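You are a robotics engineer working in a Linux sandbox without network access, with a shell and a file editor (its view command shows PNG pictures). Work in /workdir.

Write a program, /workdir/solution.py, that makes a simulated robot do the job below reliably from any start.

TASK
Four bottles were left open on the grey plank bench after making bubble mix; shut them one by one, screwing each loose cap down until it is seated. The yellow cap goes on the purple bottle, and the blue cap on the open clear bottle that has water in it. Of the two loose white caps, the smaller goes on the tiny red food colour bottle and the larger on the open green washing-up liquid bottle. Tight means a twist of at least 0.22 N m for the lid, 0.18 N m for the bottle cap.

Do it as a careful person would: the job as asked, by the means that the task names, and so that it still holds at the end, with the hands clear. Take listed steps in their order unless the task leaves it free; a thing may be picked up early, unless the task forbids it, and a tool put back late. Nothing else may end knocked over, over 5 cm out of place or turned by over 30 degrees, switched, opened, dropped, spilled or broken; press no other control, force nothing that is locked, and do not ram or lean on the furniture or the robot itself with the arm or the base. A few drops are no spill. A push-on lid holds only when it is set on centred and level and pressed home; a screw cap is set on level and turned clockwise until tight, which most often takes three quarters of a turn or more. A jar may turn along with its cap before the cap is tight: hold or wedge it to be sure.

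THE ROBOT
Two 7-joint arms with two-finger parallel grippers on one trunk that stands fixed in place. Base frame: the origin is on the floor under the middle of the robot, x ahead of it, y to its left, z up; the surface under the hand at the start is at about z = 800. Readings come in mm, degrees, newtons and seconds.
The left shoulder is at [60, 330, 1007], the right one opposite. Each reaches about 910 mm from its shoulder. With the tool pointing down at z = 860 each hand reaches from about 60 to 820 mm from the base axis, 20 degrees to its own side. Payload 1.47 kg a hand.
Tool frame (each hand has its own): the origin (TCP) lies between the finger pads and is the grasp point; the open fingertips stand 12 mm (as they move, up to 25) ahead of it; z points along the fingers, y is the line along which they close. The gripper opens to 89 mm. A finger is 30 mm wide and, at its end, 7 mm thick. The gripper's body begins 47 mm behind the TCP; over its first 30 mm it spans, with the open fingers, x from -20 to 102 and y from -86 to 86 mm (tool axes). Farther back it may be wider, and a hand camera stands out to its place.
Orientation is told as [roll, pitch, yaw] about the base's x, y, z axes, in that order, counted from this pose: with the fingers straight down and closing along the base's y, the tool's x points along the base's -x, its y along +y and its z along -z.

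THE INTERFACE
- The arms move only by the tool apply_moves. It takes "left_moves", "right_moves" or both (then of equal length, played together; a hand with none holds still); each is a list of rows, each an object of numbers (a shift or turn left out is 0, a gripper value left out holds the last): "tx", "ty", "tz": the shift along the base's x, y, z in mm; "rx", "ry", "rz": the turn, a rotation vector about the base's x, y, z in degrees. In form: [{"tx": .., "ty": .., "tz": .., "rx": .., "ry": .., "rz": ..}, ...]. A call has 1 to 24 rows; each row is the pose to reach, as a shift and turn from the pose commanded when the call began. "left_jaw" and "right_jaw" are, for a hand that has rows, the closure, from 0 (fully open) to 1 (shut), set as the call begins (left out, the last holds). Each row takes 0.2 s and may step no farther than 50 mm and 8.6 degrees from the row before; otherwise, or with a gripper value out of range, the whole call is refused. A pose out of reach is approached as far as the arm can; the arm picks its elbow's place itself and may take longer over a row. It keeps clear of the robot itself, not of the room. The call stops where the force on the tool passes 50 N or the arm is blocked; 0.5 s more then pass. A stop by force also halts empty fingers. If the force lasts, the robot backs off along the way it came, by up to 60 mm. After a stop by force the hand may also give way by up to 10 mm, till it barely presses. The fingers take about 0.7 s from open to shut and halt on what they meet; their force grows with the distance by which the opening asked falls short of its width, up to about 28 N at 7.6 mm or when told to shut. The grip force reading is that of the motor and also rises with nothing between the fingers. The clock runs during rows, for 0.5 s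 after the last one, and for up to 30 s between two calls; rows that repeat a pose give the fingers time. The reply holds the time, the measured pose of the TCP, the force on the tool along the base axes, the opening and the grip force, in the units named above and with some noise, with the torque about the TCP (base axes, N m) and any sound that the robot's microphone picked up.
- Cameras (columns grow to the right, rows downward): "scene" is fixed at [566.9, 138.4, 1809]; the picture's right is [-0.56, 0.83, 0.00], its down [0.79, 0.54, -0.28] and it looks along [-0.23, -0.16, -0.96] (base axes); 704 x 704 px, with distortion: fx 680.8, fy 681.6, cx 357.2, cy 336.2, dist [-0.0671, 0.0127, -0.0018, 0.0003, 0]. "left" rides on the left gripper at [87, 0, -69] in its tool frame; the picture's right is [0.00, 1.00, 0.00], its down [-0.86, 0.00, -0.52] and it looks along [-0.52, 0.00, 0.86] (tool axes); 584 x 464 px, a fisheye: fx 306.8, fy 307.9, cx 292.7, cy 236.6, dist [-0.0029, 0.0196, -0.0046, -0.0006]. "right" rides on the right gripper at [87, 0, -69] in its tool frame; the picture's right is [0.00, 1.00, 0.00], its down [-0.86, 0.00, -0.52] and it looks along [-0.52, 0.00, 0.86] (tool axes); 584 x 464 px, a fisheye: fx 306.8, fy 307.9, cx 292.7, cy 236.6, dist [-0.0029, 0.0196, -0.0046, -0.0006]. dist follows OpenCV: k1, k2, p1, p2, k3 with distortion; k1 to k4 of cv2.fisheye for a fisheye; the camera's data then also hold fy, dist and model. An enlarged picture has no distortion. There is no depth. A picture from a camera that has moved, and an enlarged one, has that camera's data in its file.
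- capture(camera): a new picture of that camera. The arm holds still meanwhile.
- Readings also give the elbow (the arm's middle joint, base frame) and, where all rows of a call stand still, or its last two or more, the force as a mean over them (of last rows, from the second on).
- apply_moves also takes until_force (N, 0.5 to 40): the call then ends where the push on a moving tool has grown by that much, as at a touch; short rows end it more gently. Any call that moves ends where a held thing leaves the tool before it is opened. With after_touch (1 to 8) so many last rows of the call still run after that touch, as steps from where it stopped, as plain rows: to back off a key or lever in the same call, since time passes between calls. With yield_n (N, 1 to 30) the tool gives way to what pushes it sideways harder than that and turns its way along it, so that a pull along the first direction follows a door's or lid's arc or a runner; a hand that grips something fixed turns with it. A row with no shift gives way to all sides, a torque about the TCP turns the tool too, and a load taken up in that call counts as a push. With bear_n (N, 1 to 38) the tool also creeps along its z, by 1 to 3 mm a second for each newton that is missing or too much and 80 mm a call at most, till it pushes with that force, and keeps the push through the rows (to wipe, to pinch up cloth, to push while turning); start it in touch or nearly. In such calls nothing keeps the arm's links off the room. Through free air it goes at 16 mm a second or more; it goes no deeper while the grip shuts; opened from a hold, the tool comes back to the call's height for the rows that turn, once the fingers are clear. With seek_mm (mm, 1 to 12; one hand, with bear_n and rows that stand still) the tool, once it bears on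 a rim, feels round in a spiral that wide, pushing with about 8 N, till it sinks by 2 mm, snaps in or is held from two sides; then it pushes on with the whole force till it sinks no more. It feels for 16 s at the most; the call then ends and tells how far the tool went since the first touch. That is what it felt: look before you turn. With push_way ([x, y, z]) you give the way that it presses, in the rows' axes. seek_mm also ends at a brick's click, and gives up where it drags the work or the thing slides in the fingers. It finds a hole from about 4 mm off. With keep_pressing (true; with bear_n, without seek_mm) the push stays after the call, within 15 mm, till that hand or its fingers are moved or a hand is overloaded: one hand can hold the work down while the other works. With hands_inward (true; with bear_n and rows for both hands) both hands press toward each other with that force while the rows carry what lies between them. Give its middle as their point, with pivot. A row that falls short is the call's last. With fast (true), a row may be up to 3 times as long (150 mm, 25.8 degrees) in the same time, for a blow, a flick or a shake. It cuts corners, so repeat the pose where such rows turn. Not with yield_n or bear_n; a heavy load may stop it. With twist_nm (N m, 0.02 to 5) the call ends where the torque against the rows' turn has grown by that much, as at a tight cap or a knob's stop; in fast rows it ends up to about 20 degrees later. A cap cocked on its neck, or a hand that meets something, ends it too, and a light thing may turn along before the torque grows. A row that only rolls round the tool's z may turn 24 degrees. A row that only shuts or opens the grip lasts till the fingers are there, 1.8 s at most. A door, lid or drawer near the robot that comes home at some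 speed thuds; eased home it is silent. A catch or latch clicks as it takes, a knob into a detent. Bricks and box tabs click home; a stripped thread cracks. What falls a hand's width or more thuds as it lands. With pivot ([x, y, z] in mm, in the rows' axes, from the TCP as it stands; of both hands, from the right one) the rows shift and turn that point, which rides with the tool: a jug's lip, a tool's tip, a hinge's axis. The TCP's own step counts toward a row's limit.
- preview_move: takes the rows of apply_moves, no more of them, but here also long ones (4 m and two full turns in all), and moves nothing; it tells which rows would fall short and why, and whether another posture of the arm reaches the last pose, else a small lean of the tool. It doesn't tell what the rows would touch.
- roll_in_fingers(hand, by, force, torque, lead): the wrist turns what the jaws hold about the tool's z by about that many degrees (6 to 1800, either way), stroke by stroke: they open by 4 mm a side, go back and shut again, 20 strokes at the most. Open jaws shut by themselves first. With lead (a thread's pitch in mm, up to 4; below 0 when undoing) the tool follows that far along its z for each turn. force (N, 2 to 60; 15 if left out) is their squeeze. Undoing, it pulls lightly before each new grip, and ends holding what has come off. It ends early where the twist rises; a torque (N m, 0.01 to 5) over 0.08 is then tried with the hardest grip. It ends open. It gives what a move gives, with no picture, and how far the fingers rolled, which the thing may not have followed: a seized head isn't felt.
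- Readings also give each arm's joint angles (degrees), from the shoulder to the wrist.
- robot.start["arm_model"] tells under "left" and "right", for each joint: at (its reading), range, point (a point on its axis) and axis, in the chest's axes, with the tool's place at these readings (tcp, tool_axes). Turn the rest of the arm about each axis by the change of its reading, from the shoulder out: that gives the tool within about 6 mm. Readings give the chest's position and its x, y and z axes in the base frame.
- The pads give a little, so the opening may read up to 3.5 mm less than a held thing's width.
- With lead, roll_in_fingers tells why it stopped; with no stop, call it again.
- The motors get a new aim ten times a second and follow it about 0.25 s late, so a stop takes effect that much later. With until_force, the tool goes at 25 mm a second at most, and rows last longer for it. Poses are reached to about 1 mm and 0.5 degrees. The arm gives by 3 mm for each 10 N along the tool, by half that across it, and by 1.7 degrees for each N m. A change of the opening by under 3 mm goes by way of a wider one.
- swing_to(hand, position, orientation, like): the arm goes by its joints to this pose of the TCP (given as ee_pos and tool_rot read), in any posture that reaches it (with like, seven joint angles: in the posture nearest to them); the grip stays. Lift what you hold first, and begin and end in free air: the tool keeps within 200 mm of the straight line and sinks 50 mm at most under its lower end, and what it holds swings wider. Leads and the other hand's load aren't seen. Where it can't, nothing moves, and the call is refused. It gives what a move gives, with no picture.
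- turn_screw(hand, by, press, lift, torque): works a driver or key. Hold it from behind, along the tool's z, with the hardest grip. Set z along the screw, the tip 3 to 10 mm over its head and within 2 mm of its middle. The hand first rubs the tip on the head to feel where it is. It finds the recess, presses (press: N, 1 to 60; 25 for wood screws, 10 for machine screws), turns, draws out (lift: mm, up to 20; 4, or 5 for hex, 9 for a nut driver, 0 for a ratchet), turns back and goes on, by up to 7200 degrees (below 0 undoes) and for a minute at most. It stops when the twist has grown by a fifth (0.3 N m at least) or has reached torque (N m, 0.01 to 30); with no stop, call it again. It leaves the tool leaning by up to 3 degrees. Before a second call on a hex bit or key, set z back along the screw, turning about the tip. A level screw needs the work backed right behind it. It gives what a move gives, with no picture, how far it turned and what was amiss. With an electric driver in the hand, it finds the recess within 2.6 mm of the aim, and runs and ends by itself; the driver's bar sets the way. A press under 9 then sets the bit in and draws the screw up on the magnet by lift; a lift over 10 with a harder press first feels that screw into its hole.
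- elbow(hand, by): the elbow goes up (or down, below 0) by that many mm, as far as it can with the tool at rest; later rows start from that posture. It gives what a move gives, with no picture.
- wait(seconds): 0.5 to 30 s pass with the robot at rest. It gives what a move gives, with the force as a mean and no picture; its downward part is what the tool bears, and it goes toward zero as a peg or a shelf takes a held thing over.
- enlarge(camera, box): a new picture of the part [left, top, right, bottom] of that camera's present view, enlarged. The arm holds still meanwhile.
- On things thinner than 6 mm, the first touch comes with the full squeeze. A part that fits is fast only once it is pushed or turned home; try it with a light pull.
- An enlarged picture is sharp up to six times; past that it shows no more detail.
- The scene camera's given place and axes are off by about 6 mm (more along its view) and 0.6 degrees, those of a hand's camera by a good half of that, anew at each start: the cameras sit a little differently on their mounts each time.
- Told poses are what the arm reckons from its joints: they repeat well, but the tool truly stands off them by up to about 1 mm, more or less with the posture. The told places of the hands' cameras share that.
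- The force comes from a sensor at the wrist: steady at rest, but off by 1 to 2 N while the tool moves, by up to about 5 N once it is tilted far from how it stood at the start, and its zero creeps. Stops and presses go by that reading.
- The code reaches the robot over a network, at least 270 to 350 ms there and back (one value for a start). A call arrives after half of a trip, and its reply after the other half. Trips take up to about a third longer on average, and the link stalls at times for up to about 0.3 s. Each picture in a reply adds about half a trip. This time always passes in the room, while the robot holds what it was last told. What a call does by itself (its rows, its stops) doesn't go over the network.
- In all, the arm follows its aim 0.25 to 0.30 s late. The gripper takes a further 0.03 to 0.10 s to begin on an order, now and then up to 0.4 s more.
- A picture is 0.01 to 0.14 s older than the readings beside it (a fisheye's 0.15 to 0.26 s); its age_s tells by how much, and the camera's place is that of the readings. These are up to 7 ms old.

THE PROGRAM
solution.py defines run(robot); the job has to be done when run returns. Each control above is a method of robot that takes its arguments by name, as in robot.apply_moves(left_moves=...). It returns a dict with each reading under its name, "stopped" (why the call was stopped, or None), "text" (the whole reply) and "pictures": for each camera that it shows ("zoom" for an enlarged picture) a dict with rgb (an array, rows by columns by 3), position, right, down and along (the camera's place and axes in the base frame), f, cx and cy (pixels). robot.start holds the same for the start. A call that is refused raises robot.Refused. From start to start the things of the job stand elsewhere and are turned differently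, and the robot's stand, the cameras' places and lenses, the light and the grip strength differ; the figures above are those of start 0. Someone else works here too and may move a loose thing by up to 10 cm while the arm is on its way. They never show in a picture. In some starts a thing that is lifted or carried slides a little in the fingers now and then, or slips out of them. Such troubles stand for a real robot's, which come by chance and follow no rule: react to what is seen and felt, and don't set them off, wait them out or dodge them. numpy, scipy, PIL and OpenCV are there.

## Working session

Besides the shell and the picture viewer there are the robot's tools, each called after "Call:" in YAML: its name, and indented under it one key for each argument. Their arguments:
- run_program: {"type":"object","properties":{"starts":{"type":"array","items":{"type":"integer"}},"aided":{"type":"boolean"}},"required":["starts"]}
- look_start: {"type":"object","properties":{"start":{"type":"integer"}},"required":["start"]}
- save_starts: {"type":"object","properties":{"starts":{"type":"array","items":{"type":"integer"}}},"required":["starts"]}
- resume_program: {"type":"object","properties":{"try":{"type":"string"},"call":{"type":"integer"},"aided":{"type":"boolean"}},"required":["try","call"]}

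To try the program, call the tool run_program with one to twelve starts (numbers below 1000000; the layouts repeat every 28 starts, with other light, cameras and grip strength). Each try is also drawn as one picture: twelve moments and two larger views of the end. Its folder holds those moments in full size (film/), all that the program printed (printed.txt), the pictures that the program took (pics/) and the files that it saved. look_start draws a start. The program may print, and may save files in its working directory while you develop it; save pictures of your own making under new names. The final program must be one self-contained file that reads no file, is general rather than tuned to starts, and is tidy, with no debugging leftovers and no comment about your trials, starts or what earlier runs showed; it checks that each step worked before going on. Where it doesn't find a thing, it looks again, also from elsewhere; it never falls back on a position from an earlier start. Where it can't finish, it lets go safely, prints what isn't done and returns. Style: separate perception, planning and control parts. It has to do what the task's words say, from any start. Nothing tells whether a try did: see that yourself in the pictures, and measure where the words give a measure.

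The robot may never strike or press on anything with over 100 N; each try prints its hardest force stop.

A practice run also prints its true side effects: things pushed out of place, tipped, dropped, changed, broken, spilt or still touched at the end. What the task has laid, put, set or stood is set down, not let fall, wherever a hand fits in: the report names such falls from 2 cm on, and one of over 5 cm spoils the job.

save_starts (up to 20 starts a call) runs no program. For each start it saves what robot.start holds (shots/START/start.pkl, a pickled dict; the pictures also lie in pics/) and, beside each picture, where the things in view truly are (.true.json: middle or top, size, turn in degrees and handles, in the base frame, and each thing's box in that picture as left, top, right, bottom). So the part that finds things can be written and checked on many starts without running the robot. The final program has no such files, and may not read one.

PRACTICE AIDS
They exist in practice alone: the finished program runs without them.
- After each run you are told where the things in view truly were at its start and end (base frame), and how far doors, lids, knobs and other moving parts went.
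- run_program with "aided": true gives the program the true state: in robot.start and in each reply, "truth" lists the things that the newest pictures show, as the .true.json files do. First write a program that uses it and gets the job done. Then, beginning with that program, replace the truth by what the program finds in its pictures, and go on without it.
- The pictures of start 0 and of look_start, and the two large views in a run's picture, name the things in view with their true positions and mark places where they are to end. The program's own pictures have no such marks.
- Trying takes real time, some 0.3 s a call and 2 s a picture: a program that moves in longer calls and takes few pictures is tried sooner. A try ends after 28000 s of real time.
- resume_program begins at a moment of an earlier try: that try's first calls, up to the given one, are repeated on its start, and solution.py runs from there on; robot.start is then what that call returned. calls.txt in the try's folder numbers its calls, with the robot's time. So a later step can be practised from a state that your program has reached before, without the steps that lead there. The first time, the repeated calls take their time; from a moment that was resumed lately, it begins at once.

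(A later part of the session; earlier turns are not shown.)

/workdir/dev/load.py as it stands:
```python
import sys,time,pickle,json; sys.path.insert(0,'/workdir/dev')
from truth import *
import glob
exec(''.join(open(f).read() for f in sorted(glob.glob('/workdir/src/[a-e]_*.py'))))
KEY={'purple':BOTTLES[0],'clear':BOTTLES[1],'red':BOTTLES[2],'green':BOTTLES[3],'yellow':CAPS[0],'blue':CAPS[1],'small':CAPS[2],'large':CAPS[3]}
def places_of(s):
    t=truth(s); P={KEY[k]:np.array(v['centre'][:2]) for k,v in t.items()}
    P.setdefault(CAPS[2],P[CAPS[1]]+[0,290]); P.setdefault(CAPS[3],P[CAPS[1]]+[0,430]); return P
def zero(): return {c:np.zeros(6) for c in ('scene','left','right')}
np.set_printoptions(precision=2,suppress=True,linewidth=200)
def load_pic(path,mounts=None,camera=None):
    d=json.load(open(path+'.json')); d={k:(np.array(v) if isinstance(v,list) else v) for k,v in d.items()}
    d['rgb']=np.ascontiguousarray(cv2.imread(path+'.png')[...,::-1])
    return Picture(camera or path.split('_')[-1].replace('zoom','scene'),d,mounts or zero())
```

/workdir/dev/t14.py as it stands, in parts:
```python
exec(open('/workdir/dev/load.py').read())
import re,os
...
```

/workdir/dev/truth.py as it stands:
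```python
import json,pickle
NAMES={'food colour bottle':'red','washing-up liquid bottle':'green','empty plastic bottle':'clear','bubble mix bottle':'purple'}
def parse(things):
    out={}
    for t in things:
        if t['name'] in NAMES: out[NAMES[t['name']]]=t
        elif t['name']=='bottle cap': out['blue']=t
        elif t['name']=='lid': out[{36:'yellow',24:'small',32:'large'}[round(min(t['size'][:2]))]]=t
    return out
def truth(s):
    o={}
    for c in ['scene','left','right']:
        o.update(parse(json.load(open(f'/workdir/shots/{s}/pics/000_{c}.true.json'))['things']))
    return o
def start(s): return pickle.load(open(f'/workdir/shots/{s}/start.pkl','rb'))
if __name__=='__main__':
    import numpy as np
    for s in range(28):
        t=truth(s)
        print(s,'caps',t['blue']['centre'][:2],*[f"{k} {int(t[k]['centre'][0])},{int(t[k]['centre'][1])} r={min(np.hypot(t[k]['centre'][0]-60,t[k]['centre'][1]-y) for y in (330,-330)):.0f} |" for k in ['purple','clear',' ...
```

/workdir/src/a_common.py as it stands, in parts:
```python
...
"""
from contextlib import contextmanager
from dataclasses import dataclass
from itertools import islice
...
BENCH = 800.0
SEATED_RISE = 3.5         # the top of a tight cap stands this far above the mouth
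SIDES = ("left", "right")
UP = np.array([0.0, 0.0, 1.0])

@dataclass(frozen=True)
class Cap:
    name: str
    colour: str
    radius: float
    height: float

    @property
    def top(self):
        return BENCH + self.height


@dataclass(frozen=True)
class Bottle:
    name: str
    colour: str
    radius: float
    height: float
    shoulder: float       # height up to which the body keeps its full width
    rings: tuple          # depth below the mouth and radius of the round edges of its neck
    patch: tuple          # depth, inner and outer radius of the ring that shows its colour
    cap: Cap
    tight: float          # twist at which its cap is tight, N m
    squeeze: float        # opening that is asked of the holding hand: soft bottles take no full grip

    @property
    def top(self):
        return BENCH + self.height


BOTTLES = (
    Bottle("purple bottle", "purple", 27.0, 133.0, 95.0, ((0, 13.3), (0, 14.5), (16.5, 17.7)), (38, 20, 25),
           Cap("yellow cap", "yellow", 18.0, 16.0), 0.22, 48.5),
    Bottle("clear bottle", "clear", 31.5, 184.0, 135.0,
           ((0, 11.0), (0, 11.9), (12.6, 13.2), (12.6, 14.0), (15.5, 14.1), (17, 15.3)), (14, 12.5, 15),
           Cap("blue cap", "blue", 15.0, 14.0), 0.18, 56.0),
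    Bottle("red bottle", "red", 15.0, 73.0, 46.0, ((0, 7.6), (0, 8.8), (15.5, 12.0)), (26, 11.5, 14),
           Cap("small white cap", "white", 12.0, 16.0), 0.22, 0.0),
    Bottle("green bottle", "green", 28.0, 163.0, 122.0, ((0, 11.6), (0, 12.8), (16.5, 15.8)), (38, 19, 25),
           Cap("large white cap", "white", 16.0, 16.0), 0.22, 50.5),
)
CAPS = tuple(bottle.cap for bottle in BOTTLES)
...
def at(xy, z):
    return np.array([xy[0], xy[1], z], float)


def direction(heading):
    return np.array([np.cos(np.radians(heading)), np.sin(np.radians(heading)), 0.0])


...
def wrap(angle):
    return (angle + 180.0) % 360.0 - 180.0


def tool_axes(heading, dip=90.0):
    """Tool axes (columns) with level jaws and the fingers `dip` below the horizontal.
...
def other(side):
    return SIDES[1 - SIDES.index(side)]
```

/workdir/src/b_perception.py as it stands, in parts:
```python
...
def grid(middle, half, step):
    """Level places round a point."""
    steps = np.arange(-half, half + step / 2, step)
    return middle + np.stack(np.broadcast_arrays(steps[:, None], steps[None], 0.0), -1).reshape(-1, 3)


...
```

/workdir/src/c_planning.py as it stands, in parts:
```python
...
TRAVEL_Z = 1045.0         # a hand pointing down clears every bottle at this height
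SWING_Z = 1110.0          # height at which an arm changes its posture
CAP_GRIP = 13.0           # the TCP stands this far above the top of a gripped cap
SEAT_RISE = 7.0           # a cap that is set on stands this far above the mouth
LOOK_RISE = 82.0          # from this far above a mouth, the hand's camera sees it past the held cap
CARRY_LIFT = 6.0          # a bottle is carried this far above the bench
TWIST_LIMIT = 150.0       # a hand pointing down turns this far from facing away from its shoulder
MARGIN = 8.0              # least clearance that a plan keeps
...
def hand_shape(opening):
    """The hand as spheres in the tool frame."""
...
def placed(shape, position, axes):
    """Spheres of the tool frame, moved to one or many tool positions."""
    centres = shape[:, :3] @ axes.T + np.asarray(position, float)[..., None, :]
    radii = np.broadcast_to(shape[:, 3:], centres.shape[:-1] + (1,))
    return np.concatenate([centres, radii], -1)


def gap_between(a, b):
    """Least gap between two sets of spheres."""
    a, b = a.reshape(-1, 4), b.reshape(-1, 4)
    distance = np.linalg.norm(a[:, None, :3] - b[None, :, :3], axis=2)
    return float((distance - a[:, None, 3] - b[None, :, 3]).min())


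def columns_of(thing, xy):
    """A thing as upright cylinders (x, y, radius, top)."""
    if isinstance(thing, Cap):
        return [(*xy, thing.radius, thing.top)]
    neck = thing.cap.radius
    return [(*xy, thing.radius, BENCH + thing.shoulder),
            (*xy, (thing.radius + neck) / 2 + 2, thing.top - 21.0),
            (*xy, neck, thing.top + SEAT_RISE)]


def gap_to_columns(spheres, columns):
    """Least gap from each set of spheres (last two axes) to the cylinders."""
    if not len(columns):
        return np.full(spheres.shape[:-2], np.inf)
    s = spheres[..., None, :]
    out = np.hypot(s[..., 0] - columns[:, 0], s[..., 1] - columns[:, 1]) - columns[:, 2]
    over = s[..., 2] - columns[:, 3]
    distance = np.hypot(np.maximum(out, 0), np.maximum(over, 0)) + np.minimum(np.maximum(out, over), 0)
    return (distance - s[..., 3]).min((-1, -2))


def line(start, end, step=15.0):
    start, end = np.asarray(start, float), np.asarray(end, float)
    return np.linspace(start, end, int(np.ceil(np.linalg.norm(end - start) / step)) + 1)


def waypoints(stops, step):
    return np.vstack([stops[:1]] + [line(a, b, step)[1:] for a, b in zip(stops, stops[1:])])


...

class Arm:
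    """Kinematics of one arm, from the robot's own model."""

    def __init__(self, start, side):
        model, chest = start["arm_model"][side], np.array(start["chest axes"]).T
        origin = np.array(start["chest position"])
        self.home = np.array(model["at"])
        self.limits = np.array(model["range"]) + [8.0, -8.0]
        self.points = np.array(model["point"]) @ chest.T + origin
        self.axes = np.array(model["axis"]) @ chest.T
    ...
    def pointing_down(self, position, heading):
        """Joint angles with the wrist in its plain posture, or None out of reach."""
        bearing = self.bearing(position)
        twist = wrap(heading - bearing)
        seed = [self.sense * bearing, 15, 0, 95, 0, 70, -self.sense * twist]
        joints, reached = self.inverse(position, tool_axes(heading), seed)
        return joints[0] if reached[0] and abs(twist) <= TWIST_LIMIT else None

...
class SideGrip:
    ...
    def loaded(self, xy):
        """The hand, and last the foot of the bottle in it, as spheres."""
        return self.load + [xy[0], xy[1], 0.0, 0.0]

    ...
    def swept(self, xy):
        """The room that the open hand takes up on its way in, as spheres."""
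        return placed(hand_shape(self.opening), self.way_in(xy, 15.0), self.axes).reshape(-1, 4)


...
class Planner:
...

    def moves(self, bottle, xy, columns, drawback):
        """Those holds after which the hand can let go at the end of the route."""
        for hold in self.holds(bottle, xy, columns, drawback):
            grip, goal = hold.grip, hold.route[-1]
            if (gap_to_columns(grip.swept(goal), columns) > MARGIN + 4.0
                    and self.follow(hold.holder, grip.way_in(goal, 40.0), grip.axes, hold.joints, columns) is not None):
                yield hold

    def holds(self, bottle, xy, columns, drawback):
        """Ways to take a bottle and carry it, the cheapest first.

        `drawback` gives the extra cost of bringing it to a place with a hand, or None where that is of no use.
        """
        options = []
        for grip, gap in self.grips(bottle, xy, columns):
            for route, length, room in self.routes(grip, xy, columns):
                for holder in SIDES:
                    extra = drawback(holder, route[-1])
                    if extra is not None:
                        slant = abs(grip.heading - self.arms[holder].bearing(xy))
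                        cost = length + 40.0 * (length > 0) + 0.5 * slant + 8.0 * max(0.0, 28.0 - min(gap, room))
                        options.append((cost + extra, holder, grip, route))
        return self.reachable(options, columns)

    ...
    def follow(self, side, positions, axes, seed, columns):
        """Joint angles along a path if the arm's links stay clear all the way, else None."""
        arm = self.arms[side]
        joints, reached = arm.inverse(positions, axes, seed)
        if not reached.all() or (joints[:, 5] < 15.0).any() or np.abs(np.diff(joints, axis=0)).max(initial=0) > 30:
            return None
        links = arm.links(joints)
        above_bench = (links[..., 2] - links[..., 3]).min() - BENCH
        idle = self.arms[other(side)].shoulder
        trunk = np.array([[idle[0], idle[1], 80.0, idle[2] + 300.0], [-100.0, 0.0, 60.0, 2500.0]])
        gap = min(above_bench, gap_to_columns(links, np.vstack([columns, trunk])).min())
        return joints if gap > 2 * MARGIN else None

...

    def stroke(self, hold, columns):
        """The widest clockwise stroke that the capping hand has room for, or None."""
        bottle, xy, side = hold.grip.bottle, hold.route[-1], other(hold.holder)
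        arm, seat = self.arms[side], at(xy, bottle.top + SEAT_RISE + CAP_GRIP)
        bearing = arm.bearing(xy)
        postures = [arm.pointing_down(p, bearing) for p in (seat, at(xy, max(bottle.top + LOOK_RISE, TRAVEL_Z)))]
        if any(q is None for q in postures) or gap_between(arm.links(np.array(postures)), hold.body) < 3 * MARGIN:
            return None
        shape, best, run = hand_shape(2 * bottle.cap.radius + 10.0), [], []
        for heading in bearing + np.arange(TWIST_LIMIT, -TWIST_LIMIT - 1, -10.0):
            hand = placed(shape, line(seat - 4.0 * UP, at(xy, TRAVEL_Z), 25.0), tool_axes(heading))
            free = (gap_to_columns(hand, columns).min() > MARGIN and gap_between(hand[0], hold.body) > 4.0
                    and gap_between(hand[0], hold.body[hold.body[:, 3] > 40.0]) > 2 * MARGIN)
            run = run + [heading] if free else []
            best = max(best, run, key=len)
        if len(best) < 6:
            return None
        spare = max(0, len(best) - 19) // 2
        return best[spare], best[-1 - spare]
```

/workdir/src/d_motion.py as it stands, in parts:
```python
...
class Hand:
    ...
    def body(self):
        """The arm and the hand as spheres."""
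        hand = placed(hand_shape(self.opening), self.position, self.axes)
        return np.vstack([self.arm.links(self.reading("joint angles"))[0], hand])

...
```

```bash
cd /workdir && cp -r src dev/src_old && python - <<'E'
p='src/c_planning.py'; s=open(p).read()
head=s[:s.index('@dataclass\nclass HoldPlan')]
head=head.replace('''SEAT_RISE = 7.0           # a cap that is set on stands this far above the mouth
''','').replace('''CARRY_LIFT = 6.0 ''','''CARRY_LIFT = 10.0''').replace("thing.top + SEAT_RISE","thing.top + LOOSE_RISE")
head=head.replace('''class Arm:
''','''def next_probe(misses):
    """The likeliest offset of a neck from its measured place, given those at which a cap met its rim."""
    places = grid(np.zeros(3), 5.0, 0.25)[:, :2]
    odds = np.exp(-0.5 * (np.linalg.norm(places, axis=1) / 1.5) ** 2)
    for miss in misses:
        odds *= 1.0 - 0.9 * np.exp(-(np.linalg.norm(places - miss, axis=1) / 1.1) ** 6)
    return places[odds.argmax()]


class Arm:
''')
tail='''@dataclass
class Descent:
    """How a hand pointing down gets its fingers round a cap."""
    side: str
    opening: float
    heading: float            # the roomiest heading
    stroke: tuple             # first and last heading of the widest clockwise turn that is free
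    room: np.ndarray          # what the hand sweeps on its way down, as spheres


@dataclass
class SetPlan:
    """How one hand takes a cap from the bench and sets it on its bottle."""
    pick: Descent
    seat: Descent
    room: np.ndarray


@dataclass
class HoldPlan:
    """How a hand takes a bottle from the side, and where it carries it."""
    holder: str
    grip: SideGrip
    route: list               # places of the bottle, from where it stands to where it is wanted
    posture: np.ndarray       # joint angles above the stand-off place
    joints: np.ndarray        # joint angles at the end of the route
    body: np.ndarray          # the holding arm and hand there, as spheres
    seat: Descent = None      # how the other hand gets at the cap there

    @property
    def room(self):
        carried = map(self.grip.loaded, waypoints(self.route, 40.0))
        return np.vstack([self.grip.swept(self.route[0]), *carried, self.body, self.seat.room])


class Planner:
    """Chooses grips and places that keep both arms clear of everything on the bench."""

    def __init__(self, start):
        self.arms = {side: Arm(start, side) for side in SIDES}
        self.known = np.zeros((0, 2))
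        self.front = None
        self.bounds = np.zeros((0, 3))
        self.fence = []
        self.failures = []        # hand, thing and heading of the tries that went wrong

    def rest(self, side):
        """A place beside the work where a hand hides nothing from the scene camera."""
        shoulder = self.arms[side].shoulder
        return np.array([shoulder[0] + 290.0, shoulder[1] * 1.45, SWING_Z])

    def waiting_place(self, side):
        """Where a hand waits with a cap: beside the work, but over the bench."""
        return np.array([self.front + 70.0, self.rest(side)[1], TRAVEL_Z])

    def learn(self, places):
        """Take the bench as clear among and beside the things of the job, and fence off what lies behind."""
        self.known = np.vstack([self.known, *places.values()])
        self.front = self.front or float(np.median(np.sort(self.known[:, 0])[:len(CAPS)]))
        behind = self.known[self.known[:, 0] > self.front]
        hull = ConvexHull(np.vstack([behind, [[self.front, -1100.0], [self.front, 1100.0], [self.front + 50.0, 0.0]]]))
        posts = [xy + 115.0 * bound[:2] for ends, bound in zip(hull.points[hull.simplices], hull.equations)
                 if bound[0] > 0 for xy in line(*ends, 70.0)]
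        self.fence = [(*xy, 40.0, BENCH + 170.0) for xy in posts
                      if abs(xy[1]) < 750.0 and np.linalg.norm(self.known - xy, axis=1).min() > 185.0]
        flanks = [[0.0, sign, -(sign * self.known[:, 1]).max() - 80.0] for sign in (-1.0, 1.0)]
        self.bounds = np.vstack([hull.equations, flanks])

    def obstacles(self, places, without=()):
        columns = [c for thing, xy in places.items() if thing not in without for c in columns_of(thing, xy)]
        return np.array(columns + self.fence).reshape(-1, 4)

    def distrust(self, side, thing, heading):
        """How much a way of getting at a thing is like those that went wrong before."""
        return sum(max(0.0, 1.0 - abs(wrap(heading - tried)) / 30.0)
                   for who, what, tried in self.failures if (who, what) == (side, thing))

    # ---- from above --------------------------------------------------------------------

    def descent(self, side, thing, xy, columns, holder=None):
        """How a hand gets at a cap on the bench or at the top of a bottle, or None."""
        cap, top = (thing, thing.top) if thing in CAPS else (thing.cap, thing.top + LOOSE_RISE)
        arm, opening = self.arms[side], 2 * cap.radius + 14.0
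        low, high, bearing = at(xy, top + CAP_GRIP - 3.0), at(xy, overhead_z(thing)), arm.bearing(xy)
        postures = [arm.pointing_down(position, bearing) for position in (low, high)]
        if any(joints is None for joints in postures):
            return None
        links = arm.links(np.array(postures))
        if gap_to_columns(links, columns).min() < MARGIN or (holder and gap_between(links, holder.body) < 3 * MARGIN):
            return None
        shape, widest, run = hand_shape(opening), [], []
        for twist in np.arange(TWIST_LIMIT, -TWIST_LIMIT - 1, -10.0):
            heading = bearing + twist
            hand = placed(shape, line(low, high, 25.0), tool_axes(heading))
            gap = gap_to_columns(hand, columns).min()
            if holder:
                gap = min(gap, gap_between(hand[0], holder.body) + MARGIN / 2,
                          gap_between(hand[0], holder.body[holder.body[:, 3] > 40.0]) - MARGIN)
            merit = min(gap, 30.0) - 0.02 * abs(twist) - 15.0 * self.distrust(side, thing, heading)
            run = run + [(merit, heading, hand)] if gap > MARGIN else []
            widest = max(widest, run, key=len)
        if not widest:
            return None
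        spare = max(0, len(widest) - 18)
        stroke = widest[spare // 2][1], widest[spare // 2 - spare - 1][1]
        _, heading, hand = max(widest, key=lambda option: option[0])
        return Descent(side, opening, heading, stroke, hand.reshape(-1, 4))

    def pick(self, side, cap, places):
        return self.descent(side, cap, places[cap], self.obstacles(places, without=(cap,)))

    def setting(self, bottle, places):
        """How one hand can put the cap on the bottle where it stands, or None."""
        xy, columns = places[bottle], self.obstacles(places, without=(bottle, bottle.cap))
        for side in sorted(SIDES, key=lambda side: np.linalg.norm(xy - self.arms[side].shoulder[:2])):
            seat = self.descent(side, bottle, xy, columns)
            pick = seat and self.pick(side, bottle.cap, places)
            if pick:
                return SetPlan(pick, seat, np.vstack([pick.room, seat.room]))
        return None

    def climb(self, pick, bottle, places, start):
        """Where a hand with a cap gets to its travelling height: as far along its way as it has room to."""
        shape, columns = hand_shape(2 * bottle.cap.radius), self.obstacles(places, without=(bottle.cap,))
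        for share in (0.8, 0.6, 0.4, 0.2, 0.0):
            corner = at(start[:2] + share * (places[bottle] - start[:2]), overhead_z(bottle))
            hand = placed(shape, line(start, corner), tool_axes(pick.heading))
            within_twist = abs(pick.heading - self.arms[pick.side].bearing(corner)) <= TWIST_LIMIT + 5.0
            if within_twist and gap_to_columns(hand, columns).min() > 2.5 * MARGIN:
                break
        return corner

    def spot_for(self, side, cap, places, near):
        """The free place nearest to `near` at which this hand can put a cap down, or None."""
        columns = self.obstacles(places, without=(cap,))
        spots = [np.array([self.front + back, y]) for back in (0.0, 40.0, 80.0)
                 for y in np.arange(self.known[:, 1].min() - 40.0, self.known[:, 1].max() + 41.0, 35.0)]
        for xy in sorted([near, *spots], key=lambda xy: np.linalg.norm(xy - near)):
            if gap_to_columns(np.array([[*xy, BENCH, 30.0]]), columns) > 0 and self.descent(side, cap, xy, columns):
                return xy
        return None

    # ---- from the side -----------------------------------------------------------------

    def tightening(self, bottle, places):
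        """How to hold a bottle where the other hand can turn its cap, or None."""
        def drawback(holder, goal):
            return self.strain(other(holder), goal)

        columns = self.obstacles(places, without=(bottle,))
        for hold in islice(self.holds(bottle, places[bottle], columns, drawback), 60):
            hold.seat = self.descent(other(hold.holder), bottle, hold.route[-1], columns, hold)
            if hold.seat and hold.seat.stroke[0] - hold.seat.stroke[1] > 45.0:
                return hold
        return None

    def strain(self, side, xy):
        """What it costs a hand to work from above at a place, or None out of its reach."""
        reach = np.linalg.norm(xy - self.arms[side].shoulder[:2])
        return 0.7 * max(0.0, reach - 630.0) if reach < 700.0 else None

    def next_step(self, bottle, places):
        return self.setting(bottle, places) if bottle.cap in places else self.tightening(bottle, places)

    def making_room(self, bottle, places):
        """How to move a bottle or one of its neighbours so that the work on it can go on, or None."""
        wanted = [places[thing] for thing in (bottle, bottle.cap) if thing in places]
        standing = [thing for thing in BOTTLES if thing in places]
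        for mover in sorted(standing, key=lambda thing: np.linalg.norm(wanted - places[thing], axis=1).min()):
            others = {thing: xy for thing, xy in places.items() if thing != mover}
            drawback = self.within_reach(bottle, others) if mover == bottle else self.out_of_way(mover, bottle, others)
            if drawback is None:
                continue
            refused = []
            for hold in islice(self.moves(mover, places[mover], self.obstacles(others), drawback), 120):
                goal = hold.route[-1]
                if len(refused) < 8 and all(np.linalg.norm(goal - xy) > 30.0 for xy in refused):
                    if self.next_step(bottle, {**others, mover: goal}):
                        return hold
                    refused.append(goal)
        return None

    def within_reach(self, bottle, others):
        """The drawback of each place as one at which a bottle gets its cap, or None if no place would do."""
        sides = [side for side in SIDES if bottle.cap in others and self.pick(side, bottle.cap, others)]

        def drawback(_, goal):
            strains = [strain for strain in (self.strain(side, goal) for side in sides) if strain is not None]
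            return min(strains) + crowding(goal, others) if strains else None

        return drawback if sides else None

    def out_of_way(self, neighbour, bottle, others):
        """The drawback of each place as one for a neighbour to wait at, or None if it is not in the way."""
        plan = self.next_step(bottle, others)
        if plan is None:
            return None
        room = plan.room
        room = room[room[:, 2] - room[:, 3] < neighbour.top + 50.0]

        def drawback(_, goal):
            gap = gap_to_columns(room, np.array(columns_of(neighbour, goal)))
            return 3.0 * max(0.0, 50.0 - gap) + crowding(goal, others) if gap > 3 * MARGIN else None

        return drawback

    def putting_back(self, bottle, places, home):
        """How to carry a bottle to where it belongs, or None."""
        def drawback(_, goal):
            distance = np.linalg.norm(goal - home)
            return 5.0 * distance if distance < 25.0 else None

        return next(self.moves(bottle, places[bottle], self.obstacles(places, without=(bottle,)), drawback), None)

'''
rest=s[s.index('    def moves(self'):s.index('    def stroke(self')].rstrip()+'\n'
rest=rest.replace('''                        options.append((cost + extra, holder, grip, route))''','''                        cost += extra + 200.0 * self.distrust(holder, bottle, grip.heading)
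                        options.append((cost, holder, grip, route))''')
rest=rest.replace("idle[1], 80.0, idle[2] + 300.0","idle[1], 115.0, idle[2] + 300.0")
head=head.replace('''def gap_to_columns(''','''def overhead_z(thing):
    """The height from which a hand comes down on a thing."""
    return max(TRAVEL_Z, thing.top + LOOK_RISE)


def crowding(xy, places):
    """What it costs to stand a bottle so near to other things that hands lack room."""
    return sum(1.5 * max(0.0, 130.0 - np.linalg.norm(xy - place)) for place in places.values())


def gap_to_columns(''')
open(p,'w').write(head+tail+rest)

p='src/a_common.py'; s=open(p).read()
s=s.replace('''SIDES = (''','''LOOSE_RISE = 6.0          # and that of a cap that is only set on, this far
SIDES = (''').replace("from contextlib import contextmanager\n","")
open(p,'w').write(s)
E
cat > dev/plan_test.py <<'E'
exec(open('/workdir/dev/load.py').read())
def clutter_of(P):
    b=P[CAPS[1]]
    return [(b[0]+x,b[1]+y,r,800+h) for x,y,r,h in [(370,10,72,46),(330,-130,50,14),(220,-320,60,32),(335,630,33,170),(215,730,32,24),(510,480,35,200)]]
def nudge(P,rng,C):
    while True:
        t=(BOTTLES+CAPS)[rng.integers(8)]; xy=P[t]+rng.uniform(50,100)*direction(rng.uniform(0,360))[:2]
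        if xy[0]>P[CAPS[1]][0]-40 and all(np.linalg.norm(xy-q)>t.radius+u.radius+25 for u,q in P.items() if u!=t) and all(np.hypot(*(xy-c[:2]))>c[2]+t.radius+25 for c in C): return t,xy
def clut(p,C):
    g=min(gap_to_columns(p.grip.swept(p.route[0]),np.array(C)),*[gap_to_columns(p.grip.loaded(q),np.array(C)) for q in waypoints(p.route,20.)],gap_to_columns(p.body,np.array(C)))
    return ' CL%.0f'%g if g<25 else ''
def sim(pl,P,C):
    out=[]; todo=list(BOTTLES); pl.known=np.zeros((0,2)); pl.front=None; pl.learn(P); home={}; t0=time.time()
    for _ in range(30):
        if not todo: break
        for b in todo:
            p=pl.next_step(b,P)
            if isinstance(p,SetPlan):
                c=pl.climb(p.pick,b,P,at(P[b.cap],850)); out.append(f"{b.colour[0].upper()}:{p.pick.side[0]}{np.linalg.norm(c[:2]-P[b.cap])/np.linalg.norm(P[b]-P[b.cap]):.1f}"); del P[b.cap]; todo.remove(b); todo.insert(0,b); break
            if p:
                out.append(f"{p.holder[0].upper()}{p.grip.heading:.0f} mv{np.linalg.norm(np.diff(p.route,axis=0),axis=1).sum():.0f} st{p.seat.stroke[0]-p.seat.stroke[1]:.0f}{clut(p,C)} |"); todo.remove(b); break
            t=time.time(); p=pl.making_room(b,P)
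            if p:
                n=p.grip.bottle; home.setdefault(n,P[n]); P[n]=p.route[-1]
                out.append(f"MOVE-{n.colour} {p.holder[0].upper()}{p.grip.heading:.0f} {np.linalg.norm(p.route[-1]-p.route[0]):.0f}{clut(p,C)}"); break
            out.append('-'+b.colour)
        else: out.append('STUCK'); break
    for _ in range(2):
      for n,h in list(home.items()):
        if np.linalg.norm(P[n]-h)<35: del home[n]; continue
        p=pl.putting_back(n,P,h); out.append(f"BACK {np.linalg.norm(p.route[-1]-h):.0f}" if p else 'NOBACK')
        if p: P[n]=p.route[-1]; del home[n]
    return ' '.join(out)+f' {time.time()-t0:.0f}s'
if __name__=='__main__':
  np.set_printoptions(precision=0)
  pl=Planner(start(0))
  for s in eval(sys.argv[1]):
    P=places_of(s%28); C=clutter_of(P); m=''
    if s>=28:
        t,xy=nudge(P,np.random.default_rng(s),C); P[t]=xy; m=t.name
    print(s,m,sim(pl,P,C),flush=True)
E
export OMP_NUM_THREADS=1; (python dev/plan_test.py 'range(0,14)' > /tmp/a.txt 2>&1 &) ; python dev/plan_test.py 'range(14,28)' > /tmp/b.txt 2>&1; sleep 20; cat /tmp/a.txt /tmp/b.txt
```

```text
Traceback (most recent call last):
  File "/workdir/dev/plan_test.py", line 1, in <module>
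    exec(open('/workdir/dev/load.py').read())
    ~~~~^^^^^^^^^^^^^^^^^^^^^^^^^^^^^^^^^^^^^
  File "<string>", line 4, in <module>
  File "<string>", line 1240, in <module>
  File "<string>", line 1261, in Job
NameError: name 'contextmanager' is not defined
Traceback (most recent call last):
  File "/workdir/dev/plan_test.py", line 1, in <module>
    exec(open('/workdir/dev/load.py').read())
    ~~~~^^^^^^^^^^^^^^^^^^^^^^^^^^^^^^^^^^^^^
  File "<string>", line 4, in <module>
  File "<string>", line 1240, in <module>
  File "<string>", line 1261, in Job
NameError: name 'contextmanager' is not defined
```

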